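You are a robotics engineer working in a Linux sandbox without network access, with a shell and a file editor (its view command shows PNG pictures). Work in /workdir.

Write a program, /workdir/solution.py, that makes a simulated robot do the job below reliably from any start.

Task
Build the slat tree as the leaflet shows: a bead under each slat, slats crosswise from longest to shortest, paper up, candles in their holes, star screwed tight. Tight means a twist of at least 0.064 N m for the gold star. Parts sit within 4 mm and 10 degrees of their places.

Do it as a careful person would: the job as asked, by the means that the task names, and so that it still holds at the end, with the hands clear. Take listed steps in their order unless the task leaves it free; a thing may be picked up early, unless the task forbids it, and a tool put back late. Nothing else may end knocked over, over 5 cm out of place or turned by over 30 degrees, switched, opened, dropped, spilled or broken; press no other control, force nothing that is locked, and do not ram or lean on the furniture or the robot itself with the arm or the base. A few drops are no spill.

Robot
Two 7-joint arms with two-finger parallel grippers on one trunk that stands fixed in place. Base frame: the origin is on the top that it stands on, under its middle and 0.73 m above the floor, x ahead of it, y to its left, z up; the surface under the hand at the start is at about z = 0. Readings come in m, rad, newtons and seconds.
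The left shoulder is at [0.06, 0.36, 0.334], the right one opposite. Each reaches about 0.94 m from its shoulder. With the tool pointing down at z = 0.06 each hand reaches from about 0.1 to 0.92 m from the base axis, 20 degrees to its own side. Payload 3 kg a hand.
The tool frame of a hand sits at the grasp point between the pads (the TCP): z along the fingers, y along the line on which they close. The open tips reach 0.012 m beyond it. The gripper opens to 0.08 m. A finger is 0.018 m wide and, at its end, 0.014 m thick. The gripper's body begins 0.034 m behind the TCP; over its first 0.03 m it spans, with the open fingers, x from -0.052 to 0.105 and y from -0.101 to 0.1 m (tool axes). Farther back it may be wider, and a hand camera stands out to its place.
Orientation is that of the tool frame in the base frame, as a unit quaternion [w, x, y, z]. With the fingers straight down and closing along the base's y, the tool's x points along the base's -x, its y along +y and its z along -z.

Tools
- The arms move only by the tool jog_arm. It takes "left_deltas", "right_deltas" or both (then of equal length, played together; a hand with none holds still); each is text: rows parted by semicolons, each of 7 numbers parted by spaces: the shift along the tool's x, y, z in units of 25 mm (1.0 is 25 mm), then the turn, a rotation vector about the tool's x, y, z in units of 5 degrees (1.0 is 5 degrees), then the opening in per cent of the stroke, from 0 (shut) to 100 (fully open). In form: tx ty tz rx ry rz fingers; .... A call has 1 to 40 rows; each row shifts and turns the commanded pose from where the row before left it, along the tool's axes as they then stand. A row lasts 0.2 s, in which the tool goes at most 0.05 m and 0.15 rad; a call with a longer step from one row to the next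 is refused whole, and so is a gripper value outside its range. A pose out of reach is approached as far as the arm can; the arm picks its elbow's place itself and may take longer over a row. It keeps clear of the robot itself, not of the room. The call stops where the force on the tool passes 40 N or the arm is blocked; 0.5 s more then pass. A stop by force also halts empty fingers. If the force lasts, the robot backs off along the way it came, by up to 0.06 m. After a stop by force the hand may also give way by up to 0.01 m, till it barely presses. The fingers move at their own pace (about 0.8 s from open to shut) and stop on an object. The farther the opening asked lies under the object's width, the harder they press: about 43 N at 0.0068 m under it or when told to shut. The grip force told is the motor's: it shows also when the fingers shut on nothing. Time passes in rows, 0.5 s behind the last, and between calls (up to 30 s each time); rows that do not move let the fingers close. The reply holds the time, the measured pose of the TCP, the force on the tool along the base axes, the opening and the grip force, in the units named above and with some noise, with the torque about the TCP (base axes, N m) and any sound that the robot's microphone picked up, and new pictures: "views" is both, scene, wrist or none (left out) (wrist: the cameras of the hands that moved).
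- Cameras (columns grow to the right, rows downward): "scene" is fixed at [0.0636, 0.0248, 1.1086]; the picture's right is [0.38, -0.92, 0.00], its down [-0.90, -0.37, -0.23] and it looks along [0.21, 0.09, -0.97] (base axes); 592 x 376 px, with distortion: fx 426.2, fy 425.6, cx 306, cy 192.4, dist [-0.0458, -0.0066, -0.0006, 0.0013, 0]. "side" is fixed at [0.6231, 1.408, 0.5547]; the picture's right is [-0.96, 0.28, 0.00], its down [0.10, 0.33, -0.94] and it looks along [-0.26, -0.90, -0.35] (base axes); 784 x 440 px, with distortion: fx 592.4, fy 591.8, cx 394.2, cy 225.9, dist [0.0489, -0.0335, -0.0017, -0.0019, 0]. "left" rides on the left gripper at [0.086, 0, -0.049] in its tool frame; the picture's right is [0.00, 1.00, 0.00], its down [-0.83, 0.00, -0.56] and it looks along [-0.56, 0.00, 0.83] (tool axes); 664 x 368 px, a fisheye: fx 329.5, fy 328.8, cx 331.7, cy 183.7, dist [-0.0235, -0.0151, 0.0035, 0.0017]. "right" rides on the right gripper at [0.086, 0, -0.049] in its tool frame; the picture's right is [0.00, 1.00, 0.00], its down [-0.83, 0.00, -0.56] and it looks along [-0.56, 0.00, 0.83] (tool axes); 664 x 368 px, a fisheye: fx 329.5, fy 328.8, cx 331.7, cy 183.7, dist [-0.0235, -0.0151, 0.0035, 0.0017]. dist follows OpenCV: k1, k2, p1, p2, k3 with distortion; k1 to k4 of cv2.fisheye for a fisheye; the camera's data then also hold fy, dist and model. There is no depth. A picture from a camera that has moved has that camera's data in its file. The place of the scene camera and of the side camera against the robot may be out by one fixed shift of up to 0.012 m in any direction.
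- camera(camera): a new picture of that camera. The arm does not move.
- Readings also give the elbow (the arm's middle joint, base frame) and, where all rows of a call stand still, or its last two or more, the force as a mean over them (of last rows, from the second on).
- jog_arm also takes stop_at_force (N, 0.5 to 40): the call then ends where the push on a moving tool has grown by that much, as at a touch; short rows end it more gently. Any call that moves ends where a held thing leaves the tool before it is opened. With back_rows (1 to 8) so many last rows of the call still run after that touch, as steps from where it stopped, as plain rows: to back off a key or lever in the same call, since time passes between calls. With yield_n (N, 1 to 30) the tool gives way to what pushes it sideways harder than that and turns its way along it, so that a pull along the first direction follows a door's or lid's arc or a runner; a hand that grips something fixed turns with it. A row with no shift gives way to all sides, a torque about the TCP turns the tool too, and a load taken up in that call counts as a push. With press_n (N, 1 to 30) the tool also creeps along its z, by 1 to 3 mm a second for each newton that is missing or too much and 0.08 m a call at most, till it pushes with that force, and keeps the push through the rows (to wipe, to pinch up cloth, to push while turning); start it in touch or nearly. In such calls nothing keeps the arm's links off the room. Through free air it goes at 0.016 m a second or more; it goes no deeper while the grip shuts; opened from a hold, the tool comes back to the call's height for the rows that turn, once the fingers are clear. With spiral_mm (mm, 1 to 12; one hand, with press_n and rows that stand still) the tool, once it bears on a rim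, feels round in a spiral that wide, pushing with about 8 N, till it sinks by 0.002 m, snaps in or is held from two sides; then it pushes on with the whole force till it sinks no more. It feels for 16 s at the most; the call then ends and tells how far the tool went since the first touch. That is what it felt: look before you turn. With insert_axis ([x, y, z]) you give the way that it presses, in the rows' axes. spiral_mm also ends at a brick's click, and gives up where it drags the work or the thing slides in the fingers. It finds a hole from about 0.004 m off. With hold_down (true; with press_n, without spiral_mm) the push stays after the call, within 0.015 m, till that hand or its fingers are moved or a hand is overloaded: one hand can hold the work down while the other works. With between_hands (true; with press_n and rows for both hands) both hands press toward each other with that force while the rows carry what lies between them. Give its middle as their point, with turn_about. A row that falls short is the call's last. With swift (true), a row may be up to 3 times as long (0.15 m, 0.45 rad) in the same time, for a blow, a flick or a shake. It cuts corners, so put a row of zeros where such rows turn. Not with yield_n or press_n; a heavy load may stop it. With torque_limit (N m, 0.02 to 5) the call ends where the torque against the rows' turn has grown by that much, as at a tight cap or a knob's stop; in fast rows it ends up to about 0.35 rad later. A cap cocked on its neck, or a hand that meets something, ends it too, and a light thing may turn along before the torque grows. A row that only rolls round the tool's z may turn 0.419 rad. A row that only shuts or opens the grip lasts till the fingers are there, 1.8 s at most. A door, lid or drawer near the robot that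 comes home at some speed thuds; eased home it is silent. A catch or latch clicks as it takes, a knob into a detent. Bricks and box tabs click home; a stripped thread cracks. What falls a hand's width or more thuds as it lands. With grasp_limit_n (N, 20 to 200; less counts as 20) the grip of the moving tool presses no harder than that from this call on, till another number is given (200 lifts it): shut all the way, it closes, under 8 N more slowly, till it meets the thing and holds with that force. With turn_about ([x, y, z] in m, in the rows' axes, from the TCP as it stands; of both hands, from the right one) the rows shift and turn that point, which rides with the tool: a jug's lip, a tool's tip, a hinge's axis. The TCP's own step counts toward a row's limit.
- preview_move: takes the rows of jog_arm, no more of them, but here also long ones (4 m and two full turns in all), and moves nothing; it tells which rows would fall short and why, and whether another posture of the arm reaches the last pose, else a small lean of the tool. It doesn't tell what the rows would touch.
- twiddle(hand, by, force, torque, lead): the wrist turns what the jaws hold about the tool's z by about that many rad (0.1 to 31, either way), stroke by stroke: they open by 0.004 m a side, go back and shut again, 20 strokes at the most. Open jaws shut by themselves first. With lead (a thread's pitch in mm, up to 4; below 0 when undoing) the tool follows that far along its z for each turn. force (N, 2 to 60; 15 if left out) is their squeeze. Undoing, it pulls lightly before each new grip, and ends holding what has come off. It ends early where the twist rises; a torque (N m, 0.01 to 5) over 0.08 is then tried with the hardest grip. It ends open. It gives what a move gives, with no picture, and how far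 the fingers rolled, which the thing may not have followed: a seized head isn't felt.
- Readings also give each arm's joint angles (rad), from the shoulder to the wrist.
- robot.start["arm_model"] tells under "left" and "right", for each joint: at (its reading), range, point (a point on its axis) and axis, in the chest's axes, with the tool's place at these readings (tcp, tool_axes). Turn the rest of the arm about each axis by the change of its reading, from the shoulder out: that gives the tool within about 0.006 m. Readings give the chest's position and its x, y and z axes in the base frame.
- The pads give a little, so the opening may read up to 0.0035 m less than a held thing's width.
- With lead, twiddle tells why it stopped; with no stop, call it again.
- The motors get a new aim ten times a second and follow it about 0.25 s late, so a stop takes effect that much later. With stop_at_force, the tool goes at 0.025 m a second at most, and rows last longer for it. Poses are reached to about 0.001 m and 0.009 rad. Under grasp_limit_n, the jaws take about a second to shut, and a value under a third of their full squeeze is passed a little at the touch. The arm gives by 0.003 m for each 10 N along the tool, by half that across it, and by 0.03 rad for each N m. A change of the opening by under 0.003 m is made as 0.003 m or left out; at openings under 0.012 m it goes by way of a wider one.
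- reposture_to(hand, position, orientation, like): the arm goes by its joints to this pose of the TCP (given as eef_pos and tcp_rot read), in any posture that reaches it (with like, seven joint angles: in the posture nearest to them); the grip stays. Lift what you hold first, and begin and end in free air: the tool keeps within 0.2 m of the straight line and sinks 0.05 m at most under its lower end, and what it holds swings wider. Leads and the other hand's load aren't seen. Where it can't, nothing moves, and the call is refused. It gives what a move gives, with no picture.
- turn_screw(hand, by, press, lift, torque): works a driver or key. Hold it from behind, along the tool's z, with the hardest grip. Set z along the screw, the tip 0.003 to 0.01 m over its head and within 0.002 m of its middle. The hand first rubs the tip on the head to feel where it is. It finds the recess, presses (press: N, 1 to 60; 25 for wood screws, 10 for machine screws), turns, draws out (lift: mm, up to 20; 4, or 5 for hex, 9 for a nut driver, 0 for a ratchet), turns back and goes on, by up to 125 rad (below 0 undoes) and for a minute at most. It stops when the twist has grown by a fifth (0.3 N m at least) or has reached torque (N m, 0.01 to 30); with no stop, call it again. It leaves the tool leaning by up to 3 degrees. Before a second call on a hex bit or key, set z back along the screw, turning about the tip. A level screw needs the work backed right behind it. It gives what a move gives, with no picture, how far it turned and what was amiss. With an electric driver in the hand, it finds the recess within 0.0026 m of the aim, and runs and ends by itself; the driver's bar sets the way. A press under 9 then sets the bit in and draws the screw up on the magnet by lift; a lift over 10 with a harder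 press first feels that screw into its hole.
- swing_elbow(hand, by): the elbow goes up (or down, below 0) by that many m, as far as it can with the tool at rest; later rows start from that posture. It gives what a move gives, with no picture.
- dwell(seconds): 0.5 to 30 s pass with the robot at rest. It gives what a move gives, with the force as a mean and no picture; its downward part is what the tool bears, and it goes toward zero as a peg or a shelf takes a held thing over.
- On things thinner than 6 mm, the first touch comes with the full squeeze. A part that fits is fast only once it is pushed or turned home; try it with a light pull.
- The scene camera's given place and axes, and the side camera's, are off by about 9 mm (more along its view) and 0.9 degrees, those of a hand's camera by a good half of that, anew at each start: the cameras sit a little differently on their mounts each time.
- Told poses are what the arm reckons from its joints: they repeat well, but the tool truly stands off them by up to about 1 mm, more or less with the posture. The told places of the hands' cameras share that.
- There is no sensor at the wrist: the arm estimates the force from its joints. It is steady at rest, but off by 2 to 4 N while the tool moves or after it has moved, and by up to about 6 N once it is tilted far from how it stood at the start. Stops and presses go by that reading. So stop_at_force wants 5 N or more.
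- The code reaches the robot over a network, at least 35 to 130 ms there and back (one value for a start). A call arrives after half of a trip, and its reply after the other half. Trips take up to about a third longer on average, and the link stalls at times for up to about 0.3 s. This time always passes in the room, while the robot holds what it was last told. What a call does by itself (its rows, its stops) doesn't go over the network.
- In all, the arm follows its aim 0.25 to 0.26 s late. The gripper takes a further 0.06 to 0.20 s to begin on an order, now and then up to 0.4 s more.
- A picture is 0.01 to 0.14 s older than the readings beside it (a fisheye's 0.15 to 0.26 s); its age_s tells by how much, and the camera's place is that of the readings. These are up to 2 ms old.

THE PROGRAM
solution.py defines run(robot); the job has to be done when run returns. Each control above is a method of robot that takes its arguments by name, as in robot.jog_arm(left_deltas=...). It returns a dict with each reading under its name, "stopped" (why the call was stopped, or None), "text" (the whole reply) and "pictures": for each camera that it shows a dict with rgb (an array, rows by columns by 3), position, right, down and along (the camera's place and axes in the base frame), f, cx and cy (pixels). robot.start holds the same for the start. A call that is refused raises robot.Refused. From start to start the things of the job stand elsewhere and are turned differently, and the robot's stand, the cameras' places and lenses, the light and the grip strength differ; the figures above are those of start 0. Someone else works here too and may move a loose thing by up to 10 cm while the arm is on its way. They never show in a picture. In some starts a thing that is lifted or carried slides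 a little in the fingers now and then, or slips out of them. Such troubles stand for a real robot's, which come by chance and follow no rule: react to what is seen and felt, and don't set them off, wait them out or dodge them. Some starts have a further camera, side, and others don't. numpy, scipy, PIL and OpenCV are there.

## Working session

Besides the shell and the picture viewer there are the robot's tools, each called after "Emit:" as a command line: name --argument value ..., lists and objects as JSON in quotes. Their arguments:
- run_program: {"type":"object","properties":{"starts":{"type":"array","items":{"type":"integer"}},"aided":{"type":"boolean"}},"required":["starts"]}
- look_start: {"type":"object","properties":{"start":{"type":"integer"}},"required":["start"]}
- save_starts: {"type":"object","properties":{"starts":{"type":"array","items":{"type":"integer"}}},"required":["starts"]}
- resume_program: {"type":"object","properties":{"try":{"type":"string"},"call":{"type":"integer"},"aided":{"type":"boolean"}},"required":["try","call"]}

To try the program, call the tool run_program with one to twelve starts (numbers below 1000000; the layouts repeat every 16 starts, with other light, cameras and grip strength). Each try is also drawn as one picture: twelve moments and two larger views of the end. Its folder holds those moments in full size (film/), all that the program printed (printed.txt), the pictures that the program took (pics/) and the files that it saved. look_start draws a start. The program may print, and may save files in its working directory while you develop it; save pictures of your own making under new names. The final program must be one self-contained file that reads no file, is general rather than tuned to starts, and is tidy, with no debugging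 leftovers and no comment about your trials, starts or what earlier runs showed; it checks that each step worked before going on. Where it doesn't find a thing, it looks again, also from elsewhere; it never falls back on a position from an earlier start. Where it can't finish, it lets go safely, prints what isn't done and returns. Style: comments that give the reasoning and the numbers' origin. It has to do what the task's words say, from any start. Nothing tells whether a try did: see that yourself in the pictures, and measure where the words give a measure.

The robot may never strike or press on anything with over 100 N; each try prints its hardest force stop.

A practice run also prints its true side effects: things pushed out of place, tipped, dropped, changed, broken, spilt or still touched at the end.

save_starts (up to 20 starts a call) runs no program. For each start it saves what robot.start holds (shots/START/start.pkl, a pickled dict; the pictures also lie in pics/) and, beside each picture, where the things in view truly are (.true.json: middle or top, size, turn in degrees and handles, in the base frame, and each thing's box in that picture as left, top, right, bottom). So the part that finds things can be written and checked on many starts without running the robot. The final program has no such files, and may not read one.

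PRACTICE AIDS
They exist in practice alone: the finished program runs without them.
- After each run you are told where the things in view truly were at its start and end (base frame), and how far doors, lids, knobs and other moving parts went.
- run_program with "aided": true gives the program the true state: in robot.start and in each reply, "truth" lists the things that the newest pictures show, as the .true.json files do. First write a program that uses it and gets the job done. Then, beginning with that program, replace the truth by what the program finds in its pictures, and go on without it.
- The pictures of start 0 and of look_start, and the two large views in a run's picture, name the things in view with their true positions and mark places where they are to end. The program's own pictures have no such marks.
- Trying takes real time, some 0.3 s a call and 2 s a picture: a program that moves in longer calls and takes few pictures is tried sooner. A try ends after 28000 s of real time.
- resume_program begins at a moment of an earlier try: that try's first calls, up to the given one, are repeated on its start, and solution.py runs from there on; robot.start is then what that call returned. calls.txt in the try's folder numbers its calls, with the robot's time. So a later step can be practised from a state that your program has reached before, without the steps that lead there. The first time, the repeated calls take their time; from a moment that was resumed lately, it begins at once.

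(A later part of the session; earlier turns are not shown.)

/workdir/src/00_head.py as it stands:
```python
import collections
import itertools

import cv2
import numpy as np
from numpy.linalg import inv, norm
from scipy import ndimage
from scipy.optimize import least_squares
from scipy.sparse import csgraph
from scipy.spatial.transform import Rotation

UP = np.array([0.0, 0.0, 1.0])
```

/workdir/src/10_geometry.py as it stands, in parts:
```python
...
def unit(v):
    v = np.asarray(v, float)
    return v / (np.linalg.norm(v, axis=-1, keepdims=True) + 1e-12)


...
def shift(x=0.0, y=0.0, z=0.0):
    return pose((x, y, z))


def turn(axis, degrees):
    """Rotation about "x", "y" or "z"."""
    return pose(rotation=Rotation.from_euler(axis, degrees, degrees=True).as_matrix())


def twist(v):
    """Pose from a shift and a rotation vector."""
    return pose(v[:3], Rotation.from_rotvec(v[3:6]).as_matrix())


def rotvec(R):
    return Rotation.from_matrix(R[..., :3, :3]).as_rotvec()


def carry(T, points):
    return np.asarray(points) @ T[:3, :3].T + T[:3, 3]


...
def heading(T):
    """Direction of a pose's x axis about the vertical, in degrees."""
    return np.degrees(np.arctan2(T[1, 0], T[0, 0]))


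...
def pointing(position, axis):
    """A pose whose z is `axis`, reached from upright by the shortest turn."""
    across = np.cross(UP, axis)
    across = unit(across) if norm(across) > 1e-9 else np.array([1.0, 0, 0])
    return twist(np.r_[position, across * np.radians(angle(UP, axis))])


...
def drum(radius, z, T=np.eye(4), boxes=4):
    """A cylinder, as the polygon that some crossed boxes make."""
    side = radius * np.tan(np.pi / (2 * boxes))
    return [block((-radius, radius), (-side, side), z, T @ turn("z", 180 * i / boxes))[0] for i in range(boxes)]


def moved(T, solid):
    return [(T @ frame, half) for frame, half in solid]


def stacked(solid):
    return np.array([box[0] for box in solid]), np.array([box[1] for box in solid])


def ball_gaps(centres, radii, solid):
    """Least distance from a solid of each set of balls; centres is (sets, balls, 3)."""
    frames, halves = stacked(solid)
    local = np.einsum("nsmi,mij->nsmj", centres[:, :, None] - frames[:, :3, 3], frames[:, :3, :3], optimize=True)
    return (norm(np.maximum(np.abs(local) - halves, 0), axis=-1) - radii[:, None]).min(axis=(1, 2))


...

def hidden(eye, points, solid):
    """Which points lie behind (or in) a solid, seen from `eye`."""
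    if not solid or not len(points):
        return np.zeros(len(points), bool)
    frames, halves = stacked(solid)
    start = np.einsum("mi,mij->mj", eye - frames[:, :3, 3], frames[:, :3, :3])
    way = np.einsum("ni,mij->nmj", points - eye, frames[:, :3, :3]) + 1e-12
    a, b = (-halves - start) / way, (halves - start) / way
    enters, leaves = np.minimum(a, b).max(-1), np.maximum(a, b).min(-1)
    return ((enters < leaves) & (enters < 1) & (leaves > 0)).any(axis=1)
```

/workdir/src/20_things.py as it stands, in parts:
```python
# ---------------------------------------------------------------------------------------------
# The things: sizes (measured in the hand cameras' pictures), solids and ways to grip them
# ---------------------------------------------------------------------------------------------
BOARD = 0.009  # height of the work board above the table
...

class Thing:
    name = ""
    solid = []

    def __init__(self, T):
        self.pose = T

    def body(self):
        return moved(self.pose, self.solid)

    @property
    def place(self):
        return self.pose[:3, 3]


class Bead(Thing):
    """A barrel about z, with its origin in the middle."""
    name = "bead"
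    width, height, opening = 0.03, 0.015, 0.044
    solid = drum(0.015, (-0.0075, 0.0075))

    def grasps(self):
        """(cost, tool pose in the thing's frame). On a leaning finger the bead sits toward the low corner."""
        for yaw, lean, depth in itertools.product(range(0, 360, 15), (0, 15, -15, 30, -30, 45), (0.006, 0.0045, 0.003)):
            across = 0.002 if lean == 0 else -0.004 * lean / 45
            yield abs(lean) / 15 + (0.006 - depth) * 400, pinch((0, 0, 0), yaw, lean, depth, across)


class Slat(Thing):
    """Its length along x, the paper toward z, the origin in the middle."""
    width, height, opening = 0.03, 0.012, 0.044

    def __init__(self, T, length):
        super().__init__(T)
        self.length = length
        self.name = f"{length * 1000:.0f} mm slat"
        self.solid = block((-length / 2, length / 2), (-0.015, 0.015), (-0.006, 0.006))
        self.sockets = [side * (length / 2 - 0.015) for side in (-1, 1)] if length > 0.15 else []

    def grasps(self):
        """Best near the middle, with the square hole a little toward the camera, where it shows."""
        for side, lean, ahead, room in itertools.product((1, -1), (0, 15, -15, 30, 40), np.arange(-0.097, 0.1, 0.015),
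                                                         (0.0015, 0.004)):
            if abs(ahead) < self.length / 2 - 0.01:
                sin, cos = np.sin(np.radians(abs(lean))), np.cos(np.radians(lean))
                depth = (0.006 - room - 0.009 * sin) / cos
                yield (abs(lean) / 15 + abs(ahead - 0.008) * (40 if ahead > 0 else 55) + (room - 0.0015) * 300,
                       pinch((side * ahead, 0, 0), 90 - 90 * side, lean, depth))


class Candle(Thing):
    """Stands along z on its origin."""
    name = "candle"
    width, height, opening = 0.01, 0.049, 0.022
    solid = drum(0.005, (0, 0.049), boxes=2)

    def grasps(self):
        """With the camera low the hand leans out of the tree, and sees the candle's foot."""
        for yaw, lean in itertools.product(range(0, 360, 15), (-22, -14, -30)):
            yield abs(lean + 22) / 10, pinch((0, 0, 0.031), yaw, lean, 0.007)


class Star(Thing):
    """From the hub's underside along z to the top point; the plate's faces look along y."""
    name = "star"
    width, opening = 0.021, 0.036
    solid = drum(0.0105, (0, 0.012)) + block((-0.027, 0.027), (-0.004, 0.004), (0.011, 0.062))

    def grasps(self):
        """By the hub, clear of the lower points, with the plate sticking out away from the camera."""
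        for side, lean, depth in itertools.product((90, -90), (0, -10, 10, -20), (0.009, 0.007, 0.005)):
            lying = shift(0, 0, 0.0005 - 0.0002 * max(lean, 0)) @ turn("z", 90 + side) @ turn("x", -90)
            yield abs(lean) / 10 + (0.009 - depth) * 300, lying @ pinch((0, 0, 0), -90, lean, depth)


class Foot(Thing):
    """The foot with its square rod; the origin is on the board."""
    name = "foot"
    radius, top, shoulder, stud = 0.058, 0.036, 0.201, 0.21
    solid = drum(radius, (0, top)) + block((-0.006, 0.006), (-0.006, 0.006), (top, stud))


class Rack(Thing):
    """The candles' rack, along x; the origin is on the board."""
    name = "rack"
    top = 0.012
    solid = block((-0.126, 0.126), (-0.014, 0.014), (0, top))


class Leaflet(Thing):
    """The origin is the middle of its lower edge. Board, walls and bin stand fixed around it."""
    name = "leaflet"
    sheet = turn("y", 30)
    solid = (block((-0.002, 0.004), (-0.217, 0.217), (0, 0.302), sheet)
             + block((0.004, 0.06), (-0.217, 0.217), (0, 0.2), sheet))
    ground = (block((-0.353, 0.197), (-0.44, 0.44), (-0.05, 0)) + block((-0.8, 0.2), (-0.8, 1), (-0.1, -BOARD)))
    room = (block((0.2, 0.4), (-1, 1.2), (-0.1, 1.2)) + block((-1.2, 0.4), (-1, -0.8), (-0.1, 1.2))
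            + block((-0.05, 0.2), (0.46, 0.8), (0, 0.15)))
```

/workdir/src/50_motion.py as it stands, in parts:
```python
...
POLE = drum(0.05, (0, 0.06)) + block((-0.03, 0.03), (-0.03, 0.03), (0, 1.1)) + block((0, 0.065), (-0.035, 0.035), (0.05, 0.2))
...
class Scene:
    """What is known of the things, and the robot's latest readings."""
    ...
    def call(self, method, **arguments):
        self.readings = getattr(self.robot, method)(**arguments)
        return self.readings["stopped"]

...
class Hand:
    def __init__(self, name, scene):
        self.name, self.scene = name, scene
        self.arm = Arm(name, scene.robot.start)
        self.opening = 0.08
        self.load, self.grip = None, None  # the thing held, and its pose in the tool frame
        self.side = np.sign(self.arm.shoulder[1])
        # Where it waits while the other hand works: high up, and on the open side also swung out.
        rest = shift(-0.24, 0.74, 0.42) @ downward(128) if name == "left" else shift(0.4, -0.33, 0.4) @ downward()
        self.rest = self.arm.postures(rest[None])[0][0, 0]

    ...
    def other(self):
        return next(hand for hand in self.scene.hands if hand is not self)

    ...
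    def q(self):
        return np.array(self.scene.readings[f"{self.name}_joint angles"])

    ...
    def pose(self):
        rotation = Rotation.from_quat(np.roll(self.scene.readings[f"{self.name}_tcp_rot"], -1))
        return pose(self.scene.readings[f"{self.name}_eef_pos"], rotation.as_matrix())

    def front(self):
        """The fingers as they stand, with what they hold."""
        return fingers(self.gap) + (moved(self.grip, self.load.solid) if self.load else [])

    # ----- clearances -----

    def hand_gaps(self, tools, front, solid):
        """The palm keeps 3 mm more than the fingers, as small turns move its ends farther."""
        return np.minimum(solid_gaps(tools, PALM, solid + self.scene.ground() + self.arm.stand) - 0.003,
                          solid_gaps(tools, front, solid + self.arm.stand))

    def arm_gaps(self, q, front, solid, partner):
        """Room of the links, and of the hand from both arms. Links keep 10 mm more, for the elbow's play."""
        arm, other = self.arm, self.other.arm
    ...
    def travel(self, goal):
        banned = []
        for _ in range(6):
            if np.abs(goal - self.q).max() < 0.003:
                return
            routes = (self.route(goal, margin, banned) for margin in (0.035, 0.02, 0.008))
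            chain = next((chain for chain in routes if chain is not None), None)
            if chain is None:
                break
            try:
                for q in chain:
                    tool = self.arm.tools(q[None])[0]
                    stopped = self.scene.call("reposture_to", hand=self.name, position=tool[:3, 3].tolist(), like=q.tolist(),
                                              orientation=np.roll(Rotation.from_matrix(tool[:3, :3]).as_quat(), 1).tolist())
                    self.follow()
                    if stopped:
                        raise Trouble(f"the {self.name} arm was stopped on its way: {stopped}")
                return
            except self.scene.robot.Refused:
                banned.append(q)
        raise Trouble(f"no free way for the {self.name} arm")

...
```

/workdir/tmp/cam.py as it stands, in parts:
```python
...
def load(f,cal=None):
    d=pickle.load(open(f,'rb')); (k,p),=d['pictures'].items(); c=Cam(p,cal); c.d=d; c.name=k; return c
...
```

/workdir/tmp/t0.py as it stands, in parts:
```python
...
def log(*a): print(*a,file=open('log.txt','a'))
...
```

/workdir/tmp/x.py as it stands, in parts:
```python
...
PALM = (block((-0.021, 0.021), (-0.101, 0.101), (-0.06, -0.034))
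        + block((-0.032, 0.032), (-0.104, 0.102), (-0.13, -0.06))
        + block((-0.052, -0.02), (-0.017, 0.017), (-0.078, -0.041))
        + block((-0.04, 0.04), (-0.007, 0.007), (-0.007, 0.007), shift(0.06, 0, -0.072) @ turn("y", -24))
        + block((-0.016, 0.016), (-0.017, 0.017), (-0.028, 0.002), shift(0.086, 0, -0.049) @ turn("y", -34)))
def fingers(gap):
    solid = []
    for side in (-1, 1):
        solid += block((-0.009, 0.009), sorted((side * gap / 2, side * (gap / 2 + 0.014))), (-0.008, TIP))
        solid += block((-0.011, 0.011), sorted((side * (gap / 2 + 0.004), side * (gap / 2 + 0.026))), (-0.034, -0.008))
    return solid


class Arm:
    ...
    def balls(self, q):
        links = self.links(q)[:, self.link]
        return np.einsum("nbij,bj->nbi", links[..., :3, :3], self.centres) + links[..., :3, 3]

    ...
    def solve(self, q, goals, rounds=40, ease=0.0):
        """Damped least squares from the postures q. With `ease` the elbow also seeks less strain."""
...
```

View /workdir/tmp/a.png

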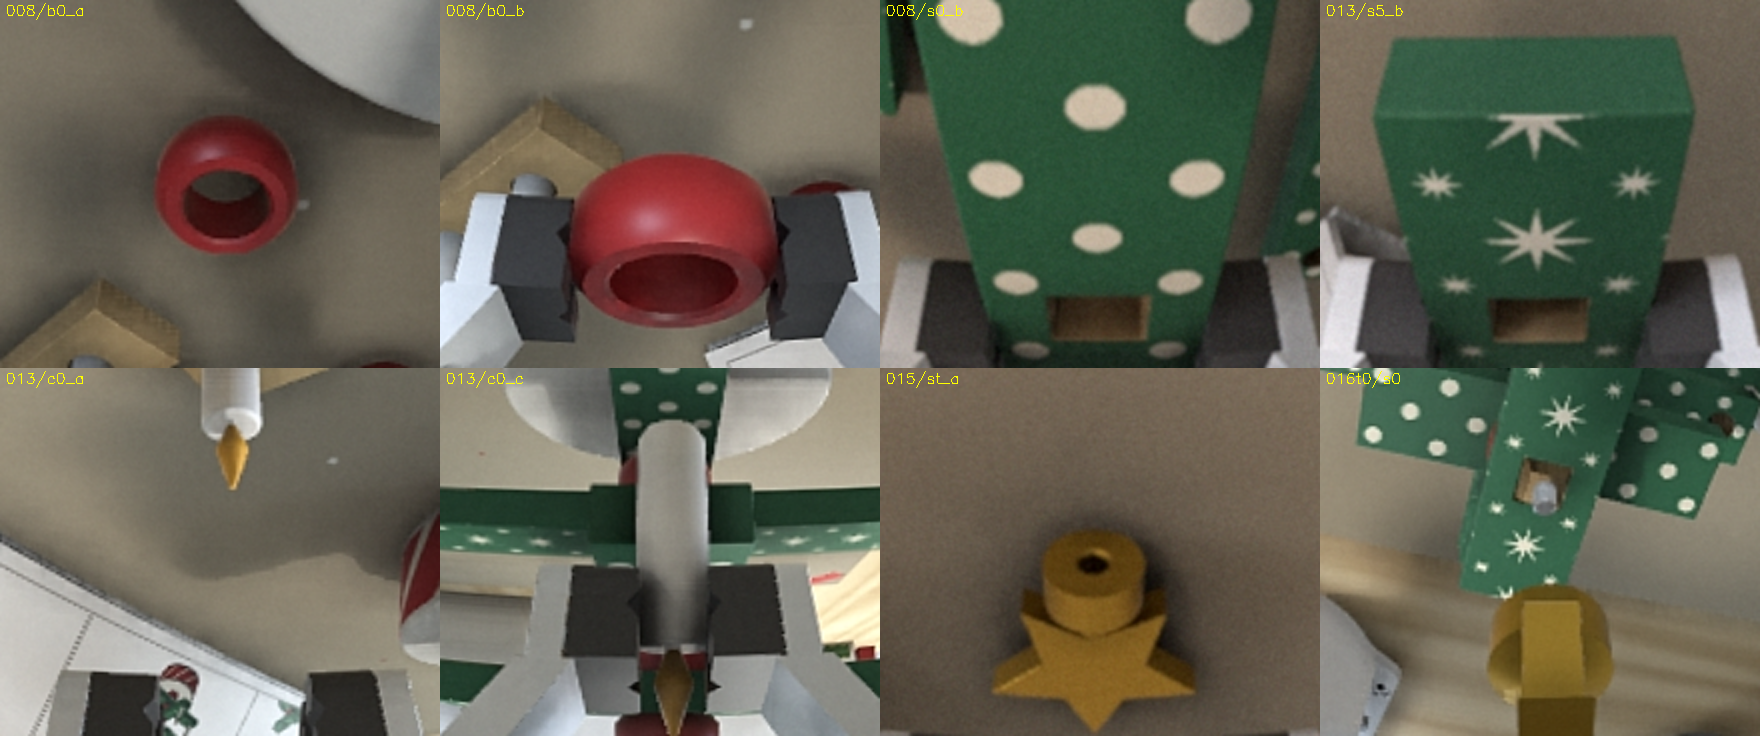

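```bash
cd /workdir; python - <<'E'
s=open('src/20_things.py').read()
s=s.replace('''class Thing:
    name = ""
    solid = []
''','''# What shows of a thing is a list of outlines. "solid": the silhouette of the points' convex hull;
# "face" and "hole": a loop with the colour inside or outside it, seen only from the side `facing`.
Outline = collections.namedtuple("Outline", "kind colour points facing", defaults=[UP])


def rings(*profile, x=0.0, count=24):
    """Circles about z, one for each (radius, height)."""
    around = np.arange(count) * 2 * np.pi / count
    return np.concatenate([np.c_[x + r * np.cos(around), r * np.sin(around), np.full(count, z)] for r, z in profile])


def frames(*profile):
    """Rectangles about z, one for each (half length, half width, height)."""
    return np.array([(a * x, b * y, z) for x, y, z in profile for a, b in ((1, 1), (-1, 1), (-1, -1), (1, -1))])


class Thing:
    """`solid` is for keeping clear, `outlines` for seeing; `level` is the origin's height when it lies flat."""
    name, colour, level = "", "", 0.0
    solid, outlines = [], []
''')
s=s.replace('''    name = "bead"
''','''    name, colour, level = "bead", "red", 0.0075
''')
s=s.replace('''    solid = drum(0.015, (-0.0075, 0.0075))
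''','''    solid = drum(0.015, (-0.0075, 0.0075))
    outlines = [Outline("solid", "red", rings(*((0.015 - 0.0028 * h * h, 0.0075 * h) for h in np.linspace(-1, 1, 7)))),
                *(Outline("hole", "light", rings((0.00925, 0.0075 * side), count=16), side * UP) for side in (1, -1))]
''')
s=s.replace('''    width, height, opening = 0.03, 0.012, 0.044
''','''    colour, level = "green", 0.006
    width, height, opening = 0.03, 0.012, 0.044
''')
s=s.replace('''if length > 0.15 else []
''','''if length > 0.15 else []
        self.outlines = [Outline("solid", "green", frames((length / 2, 0.015, -0.006), (length / 2, 0.015, 0.006))),
                         Outline("hole", "green", frames((0.0065, 0.0065, 0.006))),
                         *(Outline("hole", "green", rings((0.0055, 0.006), x=x, count=12)) for x in self.sockets)]
''')
s=s.replace('''    name = "candle"
''','''    name, colour = "candle", "white"
''')
s=s.replace('''    solid = drum(0.005, (0, 0.049), boxes=2)
''','''    solid = drum(0.005, (0, 0.049), boxes=2)
    outlines = [Outline("solid", "white", rings((0.004, 0), (0.005, 0.001), (0.005, 0.038), count=16)),
                Outline("solid", "gold", rings((0.001, 0.038), (0.0028, 0.042), (0.0003, 0.049), count=8))]
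''')
s=s.replace('''    name = "star"
''','''    name, colour, level = "star", "gold", 0.0105
''')
s=s.replace('''(0.011, 0.062))
''','''(0.011, 0.062))
    ray = np.array([(x, y, z) for x, z in ((0, -0.004), (0.0075, 0.0103), (0, 0.028), (-0.0075, 0.0103)) for y in (-0.004, 0.004)])
    outlines = [Outline("solid", "gold", points) for points in
                [rings((0.0105, 0), (0.0105, 0.012)), rings((0.004, 0.012), (0.004, 0.025), count=8),
                 *map(carry, (shift(z=0.034) @ turn("y", 72 * i) for i in range(5)), [ray] * 5)]]
''')
s=s.replace('''    name = "foot"
''','''    name, colour = "foot", "white"
''')
s=s.replace('''(top, stud))
''','''(top, stud))
    outlines = [Outline("face", "white", rings((radius, top), count=64)),
                Outline("solid", "wood", frames((0.006, 0.006, top), (0.006, 0.006, 0.197), (0.0042, 0.0042, shoulder))),
                Outline("solid", "white", rings((0.003, shoulder), (0.003, stud), count=12))]
''')
s=s.replace('''    name = "rack"
''','''    name, colour = "rack", "wood"
''')
s=s.replace('''(-0.014, 0.014), (0, top))
''','''(-0.014, 0.014), (0, top))
    outlines = [Outline("solid", "wood", frames((0.126, 0.014, 0), (0.126, 0.014, top)))]
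    sockets = 0.042 * (np.arange(6) - 2.5)
''')
s=s.replace('''    name = "leaflet"
''','''    name, colour = "leaflet", "white"
''')
s=s.replace('''    ground = (''','''    outlines = [Outline("face", "white", carry(sheet @ shift(z=0.151) @ turn("y", -90), frames((0.151, 0.217, 0)))),
                Outline("hole", "wood", frames((0.275, 0.44, 0)) - [0.078, 0, 0])]
    ground = (''')
open('src/20_things.py','w').write(s)
s=open('src/10_geometry.py').read()
i=s.index('def hidden')
s=s[:i]+'''def hidden(eye, points, solid):
    """Which points lie behind (or in) a solid, seen from `eye`."""
    if not solid or not len(points):
        return np.zeros(len(points), bool)
    poses, halves = stacked(solid)
    start = np.einsum("mi,mij->mj", eye - poses[:, :3, 3], poses[:, :3, :3])[:, :, None]
    way = poses[:, :3, :3].transpose(0, 2, 1) @ (points - eye).T + 1e-12
    a, b = (-halves[:, :, None] - start) / way, (halves[:, :, None] - start) / way
    enters, leaves = np.minimum(a, b).max(1), np.maximum(a, b).min(1)
    return ((enters < leaves) & (enters < 1) & (leaves > 0)).any(axis=0)
'''
s=s.replace('''    frames, halves = stacked(solid)
    local = np.einsum("nsmi,mij->nsmj", centres[:, :, None] - frames[:, :3, 3], frames[:, :3, :3], optimize=True)''','''    poses, halves = stacked(solid)
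    local = np.einsum("nsmi,mij->nsmj", centres[:, :, None] - poses[:, :3, 3], poses[:, :3, :3], optimize=True)''')
open('src/10_geometry.py','w').write(s)
E
cat > src/30_vision.py <<'E'


# ---------------------------------------------------------------------------------------------
# Pictures, and fitting the things' outlines to the edges in them
# ---------------------------------------------------------------------------------------------

# Each colour as weights on log R, G and B, scaled to read about 1 on that material and 0 on the
# board; ratios don't change with shade or exposure. The last number is the least it reads inside an edge.
COLOURS = {"green": ((-1.8, 1.8, 0), 0.3), "red": ((1.25, -1.25, 0), 0.3), "gold": ((0.3, 0.95, -1.25), 0.35),
           "wood": ((3.5, 0, -3.5), -0.3), "white": ((0, -1.6, 3.2), -np.inf), "light": ((2, 0, 0), -np.inf)}
BOARD_TINT = np.array([0.09, 0, -0.16])  # the board's log R, G and B less log G; cameras differ by 0.05


class View:
    """One picture of a hand camera. `mount` is its told pose; `blockers` is what of the robot may hide things."""

    def __init__(self, picture, tool, correction, blockers):
        axes = np.array([picture["right"], picture["down"], picture["along"]]).T
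        self.mount = pose(picture["position"], Rotation.from_matrix(axes).as_matrix())
        self.tool, self.correction, self.blockers = tool, correction, blockers
        self.focal, self.centre = np.array([picture["f"], picture["fy"]]), np.array([picture["cx"], picture["cy"]])
        self.lens = np.r_[picture["dist"][::-1], 1]
        self.size = np.array(picture["rgb"].shape[1::-1])
        logs = np.log(cv2.GaussianBlur(picture["rgb"].astype(np.float32), (0, 0), 0.6) + 8)  # the 8 tames dark noise
        self.logs = logs - (BOARD_TINT + np.median(logs[::4, ::4, 1])).astype(np.float32)
        self.layers = {}

    @property
    def pose(self):
        return self.mount @ self.correction

    def relative_to(self, T):
        """The same picture with T as the world's frame, for fitting what a hand holds."""
        view = copy.copy(self)
        view.mount, view.blockers = inv(T) @ self.mount, moved(inv(T), self.blockers)
        return view

    def layer(self, colour):
        if colour not in self.layers:
            self.layers[colour] = self.logs @ np.float32(COLOURS[colour][0])
        return self.layers[colour]

    def read(self, colour, pixels):
        flat = np.float32(pixels).reshape(-1, pixels.shape[-2], 2)
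        return cv2.remap(self.layer(colour), flat, None, cv2.INTER_LINEAR, borderMode=cv2.BORDER_REPLICATE).reshape(pixels.shape[:-1])

    def project(self, points):
        T = self.pose
        local = (points - T[:3, 3]) @ T[:3, :3]
        out = norm(local[..., :2], axis=-1, keepdims=True) + 1e-12
        theta = np.minimum(np.arctan2(out, local[..., 2:]), 1.4)
        return self.centre + self.focal * local[..., :2] / out * theta * np.polyval(self.lens, theta ** 2)

    def onto(self, pixels, height):
        """Where the pixels' rays meet the level plane at this height; far away if they don't."""
        flat = (pixels - self.centre) / self.focal
        theta = out = norm(flat, axis=-1, keepdims=True) + 1e-12
        for _ in range(5):
            theta = out / np.polyval(self.lens, theta ** 2)
        T = self.pose
        rays = np.concatenate([flat / out * np.sin(theta), np.cos(theta)], axis=-1) @ T[:3, :3].T
        return T[:3, 3] + rays * (T[2, 3] - height) / np.maximum(-rays[..., 2:], 1e-3)

    def shows(self, pixels):
        """Inside the picture and inside the fisheye's circle, which ends at about one focal length."""
        inside = ((pixels > 2) & (pixels < self.size - 3)).all(-1)
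        return inside & (norm((pixels - self.centre) / self.focal, axis=-1) < 0.97)


Marks = collections.namedtuple("Marks", "points pixels normals slopes colours total")


def marks(thing, view, others):
    """Points on the thing's outlines that should show as edges, with their normals (away from the colour)."""
    eye = view.pose[:3, 3]
    parts, cones = [], []
    for outline in thing.outlines:
        loop = carry(thing.pose, outline.points)
        if outline.kind == "solid":
            local = (loop - eye) @ pointing(eye, loop.mean(0) - eye)[:3, :3]
            loop = loop[cv2.convexHull(np.float32(local[:, :2] / np.abs(local[:, 2:]))[:, None], returnPoints=False)[:, 0]]
        elif outline.kind == "face" or outline.colour != "wood":
            across = np.cross(loop[1] - loop[0], loop[2] - loop[1])
            side = thing.pose[:3, :3] @ outline.facing if outline.kind == "hole" else unit(across)
            if side @ unit(eye - loop.mean(0)) < 0.2:
                continue
        sides = np.roll(loop, -1, axis=0) - loop
        outward = unit(np.cross(loop - eye, sides))
        outward *= -np.sign(outward @ (loop.mean(0) - eye))[:, None]
        # One mark for every 4 px, but no more than 12 on a side, so that a slat's short ends count too.
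        spans = norm(np.cross(unit(loop + sides / 2 - eye), sides), axis=1) * view.focal[0] / norm(loop - eye, axis=1)
        counts = np.clip(spans // 4, spans > 0.5, 12).astype(int)
        index = np.repeat(np.arange(len(loop)), counts)
        shares = (np.arange(len(index)) - (np.cumsum(counts) - counts)[index] + 0.5) / counts[index]
        parts.append((loop[index] + shares[:, None] * sides[index], sides[index],
                      outward[index] * (-1 if outline.kind == "hole" else 1), np.full(len(index), outline.colour, "U5")))
        if outline.kind == "solid":
            cones.append((outline.colour, outward))
    points, sides, outward, colours = (np.concatenate(column) for column in zip(*parts))

    # An edge doesn't show where its own colour lies beside it, in front or behind.
    beside = points + outward * norm(points - eye, axis=1, keepdims=True) * 2 / view.focal[0] - eye
    keep = np.ones(len(points), bool)
    if isinstance(thing, Star):
        for _, planes in cones:
            keep &= (beside @ planes.T).max(axis=1) > 0
    total = keep.sum()
    pixels = view.project(points)
    keep &= view.shows(pixels)
    others = [other for other in others if other is not thing]
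    alike = [box for other in others if other.colour == thing.colour != "white" for box in other.body()]
    keep[keep] = ~hidden(eye, eye + 3 * beside[keep], alike)
    nearer = points + 0.003 * unit(eye - points)
    keep[keep] = ~hidden(eye, nearer[keep], view.blockers + [box for other in others for box in other.body()])

    points, pixels = points[keep], pixels[keep]
    slopes = (view.project(points[:, None] + 1e-5 * np.eye(3)) - pixels[:, None]) / 1e-5
    normals = unit(np.einsum("nij,ni->nj", slopes, sides[keep])[:, ::-1] * [1, -1])
    slopes = np.einsum("nij,nj->ni", slopes, normals)
    signs = np.sign((slopes * outward[keep]).sum(axis=1, keepdims=True))
    return Marks(points, pixels, normals * signs, slopes * signs, colours[keep], total)


def edges(found, view, reach):
    """For each mark, how many px along its normal its colour ends (nan if not within `reach`)."""
    offsets = np.full(len(found.points), np.nan)
    blur = max(0.8, reach / 5)
    steps = np.arange(-int(2 * reach + 6 * blur), int(2 * reach + 6 * blur) + 1) / 2
    for colour in set(found.colours):
        mine = found.colours == colour
        normals = found.normals[mine]
        lines = found.pixels[mine, None] + steps[:, None] * normals[:, None]
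        profile = np.mean([view.read(colour, lines + along * normals[:, None, ::-1] * [1, -1]) for along in (-1, 0, 1)], axis=0)
        # The slope, scaled to the height of a step that the lens has blurred by about 1 px.
        drop = -ndimage.gaussian_filter1d(profile, 2 * blur, order=1, mode="nearest") * 5 * np.hypot(blur, 1.1)
        inner = np.roll(profile, int(2 * blur + 2), axis=1)
        peaks = (drop > np.roll(drop, 1, axis=1)) & (drop >= np.roll(drop, -1, axis=1)) & (np.abs(steps) <= reach)
        peaks &= (drop > 0.22) & (inner > COLOURS[colour][1]) & view.shows(lines)
        best = np.argmax(peaks * np.minimum(drop, 1.2) * np.exp(-0.7 * (steps / reach) ** 2), axis=1)
        a, b, c = (drop[np.arange(len(best)), np.clip(best + i, 0, len(steps) - 1)] for i in (-1, 0, 1))
        offsets[mine] = np.where(peaks.any(axis=1), steps[best] + 0.25 * (a - c) / (a - 2 * b + c - 1e-9), np.nan)
    return offsets


def leeway(sideways, height, tilt, yaw):
    """How far a pose may be off along and about x, y and z (standard deviations, given in mm and degrees)."""
    return np.r_[np.broadcast_to(sideways, 2) / 1000, height / 1000, np.radians(np.r_[np.broadcast_to(tilt, 2), yaw])]


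STANDING = leeway(20, 0.2, 0.1, 30)
LEANING = leeway(20, 6, 25, 30)
Match = collections.namedtuple("Match", "share seen")


def fit(groups, views, others=(), reach=10, cameras=None):
    """Moves each rigid group (things, leeway) onto its edges, by robust Gauss-Newton over a narrowing search.

    With `cameras` (a leeway) the views' corrections are fitted too. Each colour's edges may also lie
    up to about half a pixel in or out in each view, since shade and blur shift them.
    """
    corrections = list({id(view.correction): view.correction for view in views}.values()) if cameras is not None else []
    sigmas = np.concatenate([*(spread for _, spread in groups), *[cameras] * len(corrections),
                             np.full(len(views) * len(COLOURS), 0.4)])
    state, first_bias = np.zeros(len(sigmas)), 6 * (len(groups) + len(corrections))
    for span in (reach, reach, max(reach / 2, 3), max(reach / 4, 3), 2.5, 2):
        rows, misses = [], []
        for (g, (things, _)), (v, view) in itertools.product(enumerate(groups), enumerate(views)):
            for thing in things:
                found = marks(thing, view, others)
                offsets = edges(found, view, span)
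                good = np.isfinite(offsets)
                points, slopes, T = found.points[good], found.slopes[good], view.pose
                row = np.zeros((len(points), len(sigmas)))
                row[:, 6 * g:6 * g + 6] = np.c_[slopes, np.cross(points - things[0].place, slopes)]
                for c, correction in enumerate(corrections, len(groups)):
                    if correction is view.correction:
                        row[:, 6 * c:6 * c + 6] = -np.c_[slopes @ T[:3, :3], np.cross(points - T[:3, 3], slopes) @ T[:3, :3]]
                bias = first_bias + v * len(COLOURS) + np.array([list(COLOURS).index(c) for c in found.colours[good]], int)
                row[np.arange(len(points)), bias] = 1
                rows.append(row)
                misses.append(offsets[good] - state[bias])
        J, miss, step = np.concatenate(rows) * sigmas, np.concatenate(misses), np.zeros(len(sigmas))
        for scale in (span, span / 2, span / 3, span / 3):
            weighted = J.T / (1 + ((miss - J @ step) / scale) ** 2) ** 2 / max(1, span / 5) ** 2
            step = np.linalg.solve(weighted @ J + np.eye(len(step)), weighted @ miss - state / sigmas)
        step *= sigmas
        state += step
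        for g, (things, _) in enumerate(groups):
            pivot = pose(things[0].place)
            for thing in things:
                thing.pose = pivot @ twist(step[6 * g:6 * g + 6]) @ inv(pivot) @ thing.pose
        for c, correction in enumerate(corrections, len(groups)):
            correction[:] = correction @ twist(step[6 * c:6 * c + 6])


def match(things, views, others=()):
    """The share of the marks that have their edge within 1.2 px + 0.5 mm, and how many whole outlines' worth show."""
    hits = count = seen = 0
    for view, thing in itertools.product(views, things):
        found = marks(thing, view, others)
        hits += (np.abs(edges(found, view, 4)) < 1.2 + 0.0005 * norm(found.slopes, axis=1)).sum()
        count += len(found.points)
        seen += len(found.points) / max(found.total, 1) / len(things)
    return Match(hits / (count + 2), seen)


def sweep(thing, view, shifts):
    """Moves the thing by whichever of the shifts puts the most contrast across its outlines."""
    found = marks(thing, view, ())
    pixels = view.project(found.points + shifts[:, None])
    contrast = np.zeros(pixels.shape[:2])
    for colour in set(found.colours):
        mine = found.colours == colour
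        inside, outside = (view.read(colour, pixels[:, mine] + side * found.normals[mine]) for side in (-5, 5))
        contrast[:, mine] = np.clip(inside - outside, -1, 1)
    thing.pose = pose(shifts[np.argmax((contrast * view.shows(pixels)).sum(axis=1))]) @ thing.pose


Patch = collections.namedtuple("Patch", "pose length width")


def patches(view, colour, height, least=0.5):
    """The patches of a colour, each as the smallest rectangle around it on the level plane at `height`."""
    pixels = np.dstack(np.meshgrid(*map(np.arange, view.size)))
    mask = (view.layer(colour) > least) & view.shows(pixels)
    mask = cv2.morphologyEx(np.uint8(mask), cv2.MORPH_CLOSE, np.ones((3, 3), np.uint8))
    for contour in cv2.findContours(mask, cv2.RETR_LIST, cv2.CHAIN_APPROX_NONE)[0]:
        if cv2.contourArea(contour, oriented=True) < -25:  # outer contours run clockwise
            centre, sizes, yaw = cv2.minAreaRect(np.float32(view.onto(contour[:, 0], height)[:, :2]))
            yield Patch(shift(*centre, height) @ turn("z", yaw + 90 * (sizes[1] > sizes[0])), max(sizes), min(sizes))
E
sed -i 's/^import collections/import collections\nimport copy/; /least_squares/d' src/00_head.py
cat > tmp/v.py <<'E'
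import glob,pickle,json,time,sys
exec(''.join(open(f).read() for f in sorted(glob.glob('/workdir/src/*.py'))))
np.set_printoptions(precision=2,suppress=True,linewidth=200)
class FakeRobot:
    class Refused(Exception): pass
    def __init__(s,layout=0): s.start=pickle.load(open('/workdir/shots/%d/start.pkl'%layout,'rb'))
def loadview(sc,f):
    d=pickle.load(open(f,'rb')); sc.readings=d; (k,p),=d['pictures'].items()
    h=sc.hands[k=='right']; v=h.view(p); v.rgb=p['rgb']; v.d=d; v.name=f.split('/')[-1][:-4]; v.hand=h; return v
def draw(view,things,others=(),z=2,crop=None):
    im=cv2.resize(view.rgb[:,:,::-1],None,fx=z,fy=z,interpolation=cv2.INTER_CUBIC); P=[]
    for t in things:
        m=marks(t,view,others); o=edges(m,view,4); ok=np.abs(o)<1.2+.0005*norm(m.slopes,axis=1); P+=list(m.pixels)
        for p,g in zip(m.pixels,ok): cv2.circle(im,tuple(((p+.5)*z*16-8).astype(int)),16,(255,255,0) if g else (255,0,255),-1,cv2.LINE_AA,4)
    if crop:
        c=(np.min(P,0)+np.max(P,0))/2*z if P else np.array([300,200])*z; im=cv2.getRectSubPix(im,crop,tuple(map(float,c)))
    cv2.putText(im,view.name,(5,15),0,.5,(0,255,255)); return im
def sheet(ims,cols,out='/workdir/tmp/a.png'):
    while len(ims)%cols: ims.append(0*ims[0])
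    cv2.imwrite(out,np.vstack([np.hstack(ims[i:i+cols]) for i in range(0,len(ims),cols)]))
def truth(layout):
    seen={}
    for f in glob.glob(f'/workdir/shots/{layout}/pics/*.true.json'):
        for t in json.load(open(f))['things']: seen[(t['name'],tuple(t.get('centre',t.get('top',[]))))]=t
    return list(seen.values())
E
python - <<'E'
s=open('/workdir/src/50_motion.py').read()
s=s.replace('''        self.side = np.sign''','''        self.correction = np.eye(4)  # from its camera's told pose to the true one
        self.side = np.sign''')
s=s.replace('''    # ----- clearances -----
''','''    def view(self, picture):
        blockers = POLE + moved(self.pose, fingers(self.gap)) + moved(self.other.pose, PALM + fingers(self.other.gap))
        for hand in self.scene.hands:
            links = zip(hand.arm.balls(hand.q[None])[0], hand.arm.radii, hand.arm.link)
            blockers += hand.arm.stand + [(pose(centre), np.full(3, 0.9 * radius)) for centre, radius, link in links
                                          if hand is not self or link < 4]
        return View(picture, self.pose, self.correction, blockers)

    def look(self):
        """A picture may be 0.26 s old, so the hand rests first."""
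        self.scene.call("dwell", seconds=0.5)
        self.scene.call("camera", camera=self.name)
        return self.view(self.scene.readings["pictures"][self.name])

    # ----- clearances -----
''')
open('/workdir/src/50_motion.py','w').write(s)
E
cat > tmp/v1.py <<'E'
exec(open('/workdir/tmp/v.py').read())
ims=[]
for s in (0,17,34,51,68,85,102,119):
    sc=Scene(FakeRobot(s%16)); V={n:loadview(sc,f'runs/026_start{s}/{n}.pkl') for n in 'L0 R0 L1 L2 L3 L4 R1 R2 R3 R4'.split()}
    t=time.time(); lf=Leaflet(shift(.5,.15,BOARD))
    sweep(lf,V['L0'],np.array([(x,y,0) for x in np.arange(-.1,.15,.008) for y in np.arange(-.3,.3,.008)]))
    a=lf.place.copy(); fit([([lf],STANDING)],[V['L0']]); b=lf.place.copy()
    fit([([lf],STANDING)],list(V.values()),reach=24,cameras=leeway(6,6,.5,.5))
    print(s,a*1000,b*1000,lf.place*1000,'%.2f'%heading(lf.pose),match([lf],V.values()),*[np.r_[h.correction[:3,3]*1000,np.degrees(rotvec(h.correction))] for h in sc.hands],'%.1f'%(time.time()-t))
    if s in(0,): ims+=[draw(V[n],[lf],z=1.5) for n in('L0','L2','R1','R2')]
sheet(ims,2)
E
python tmp/v1.py
```

```text
Traceback (most recent call last):
  File "/workdir/tmp/v1.py", line 4, in <module>
    sc=Scene(FakeRobot(s%16)); V={n:loadview(sc,f'runs/026_start{s}/{n}.pkl') for n in 'L0 R0 L1 L2 L3 L4 R1 R2 R3 R4'.split()}
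                                    ~~~~~~~~^^^^^^^^^^^^^^^^^^^^^^^^^^^^^^^^^
  File "<string>", line 9, in loadview
  File "<string>", line 708, in view
  File "<string>", line 700, in pose
KeyError: 'left_tcp_rot'
```

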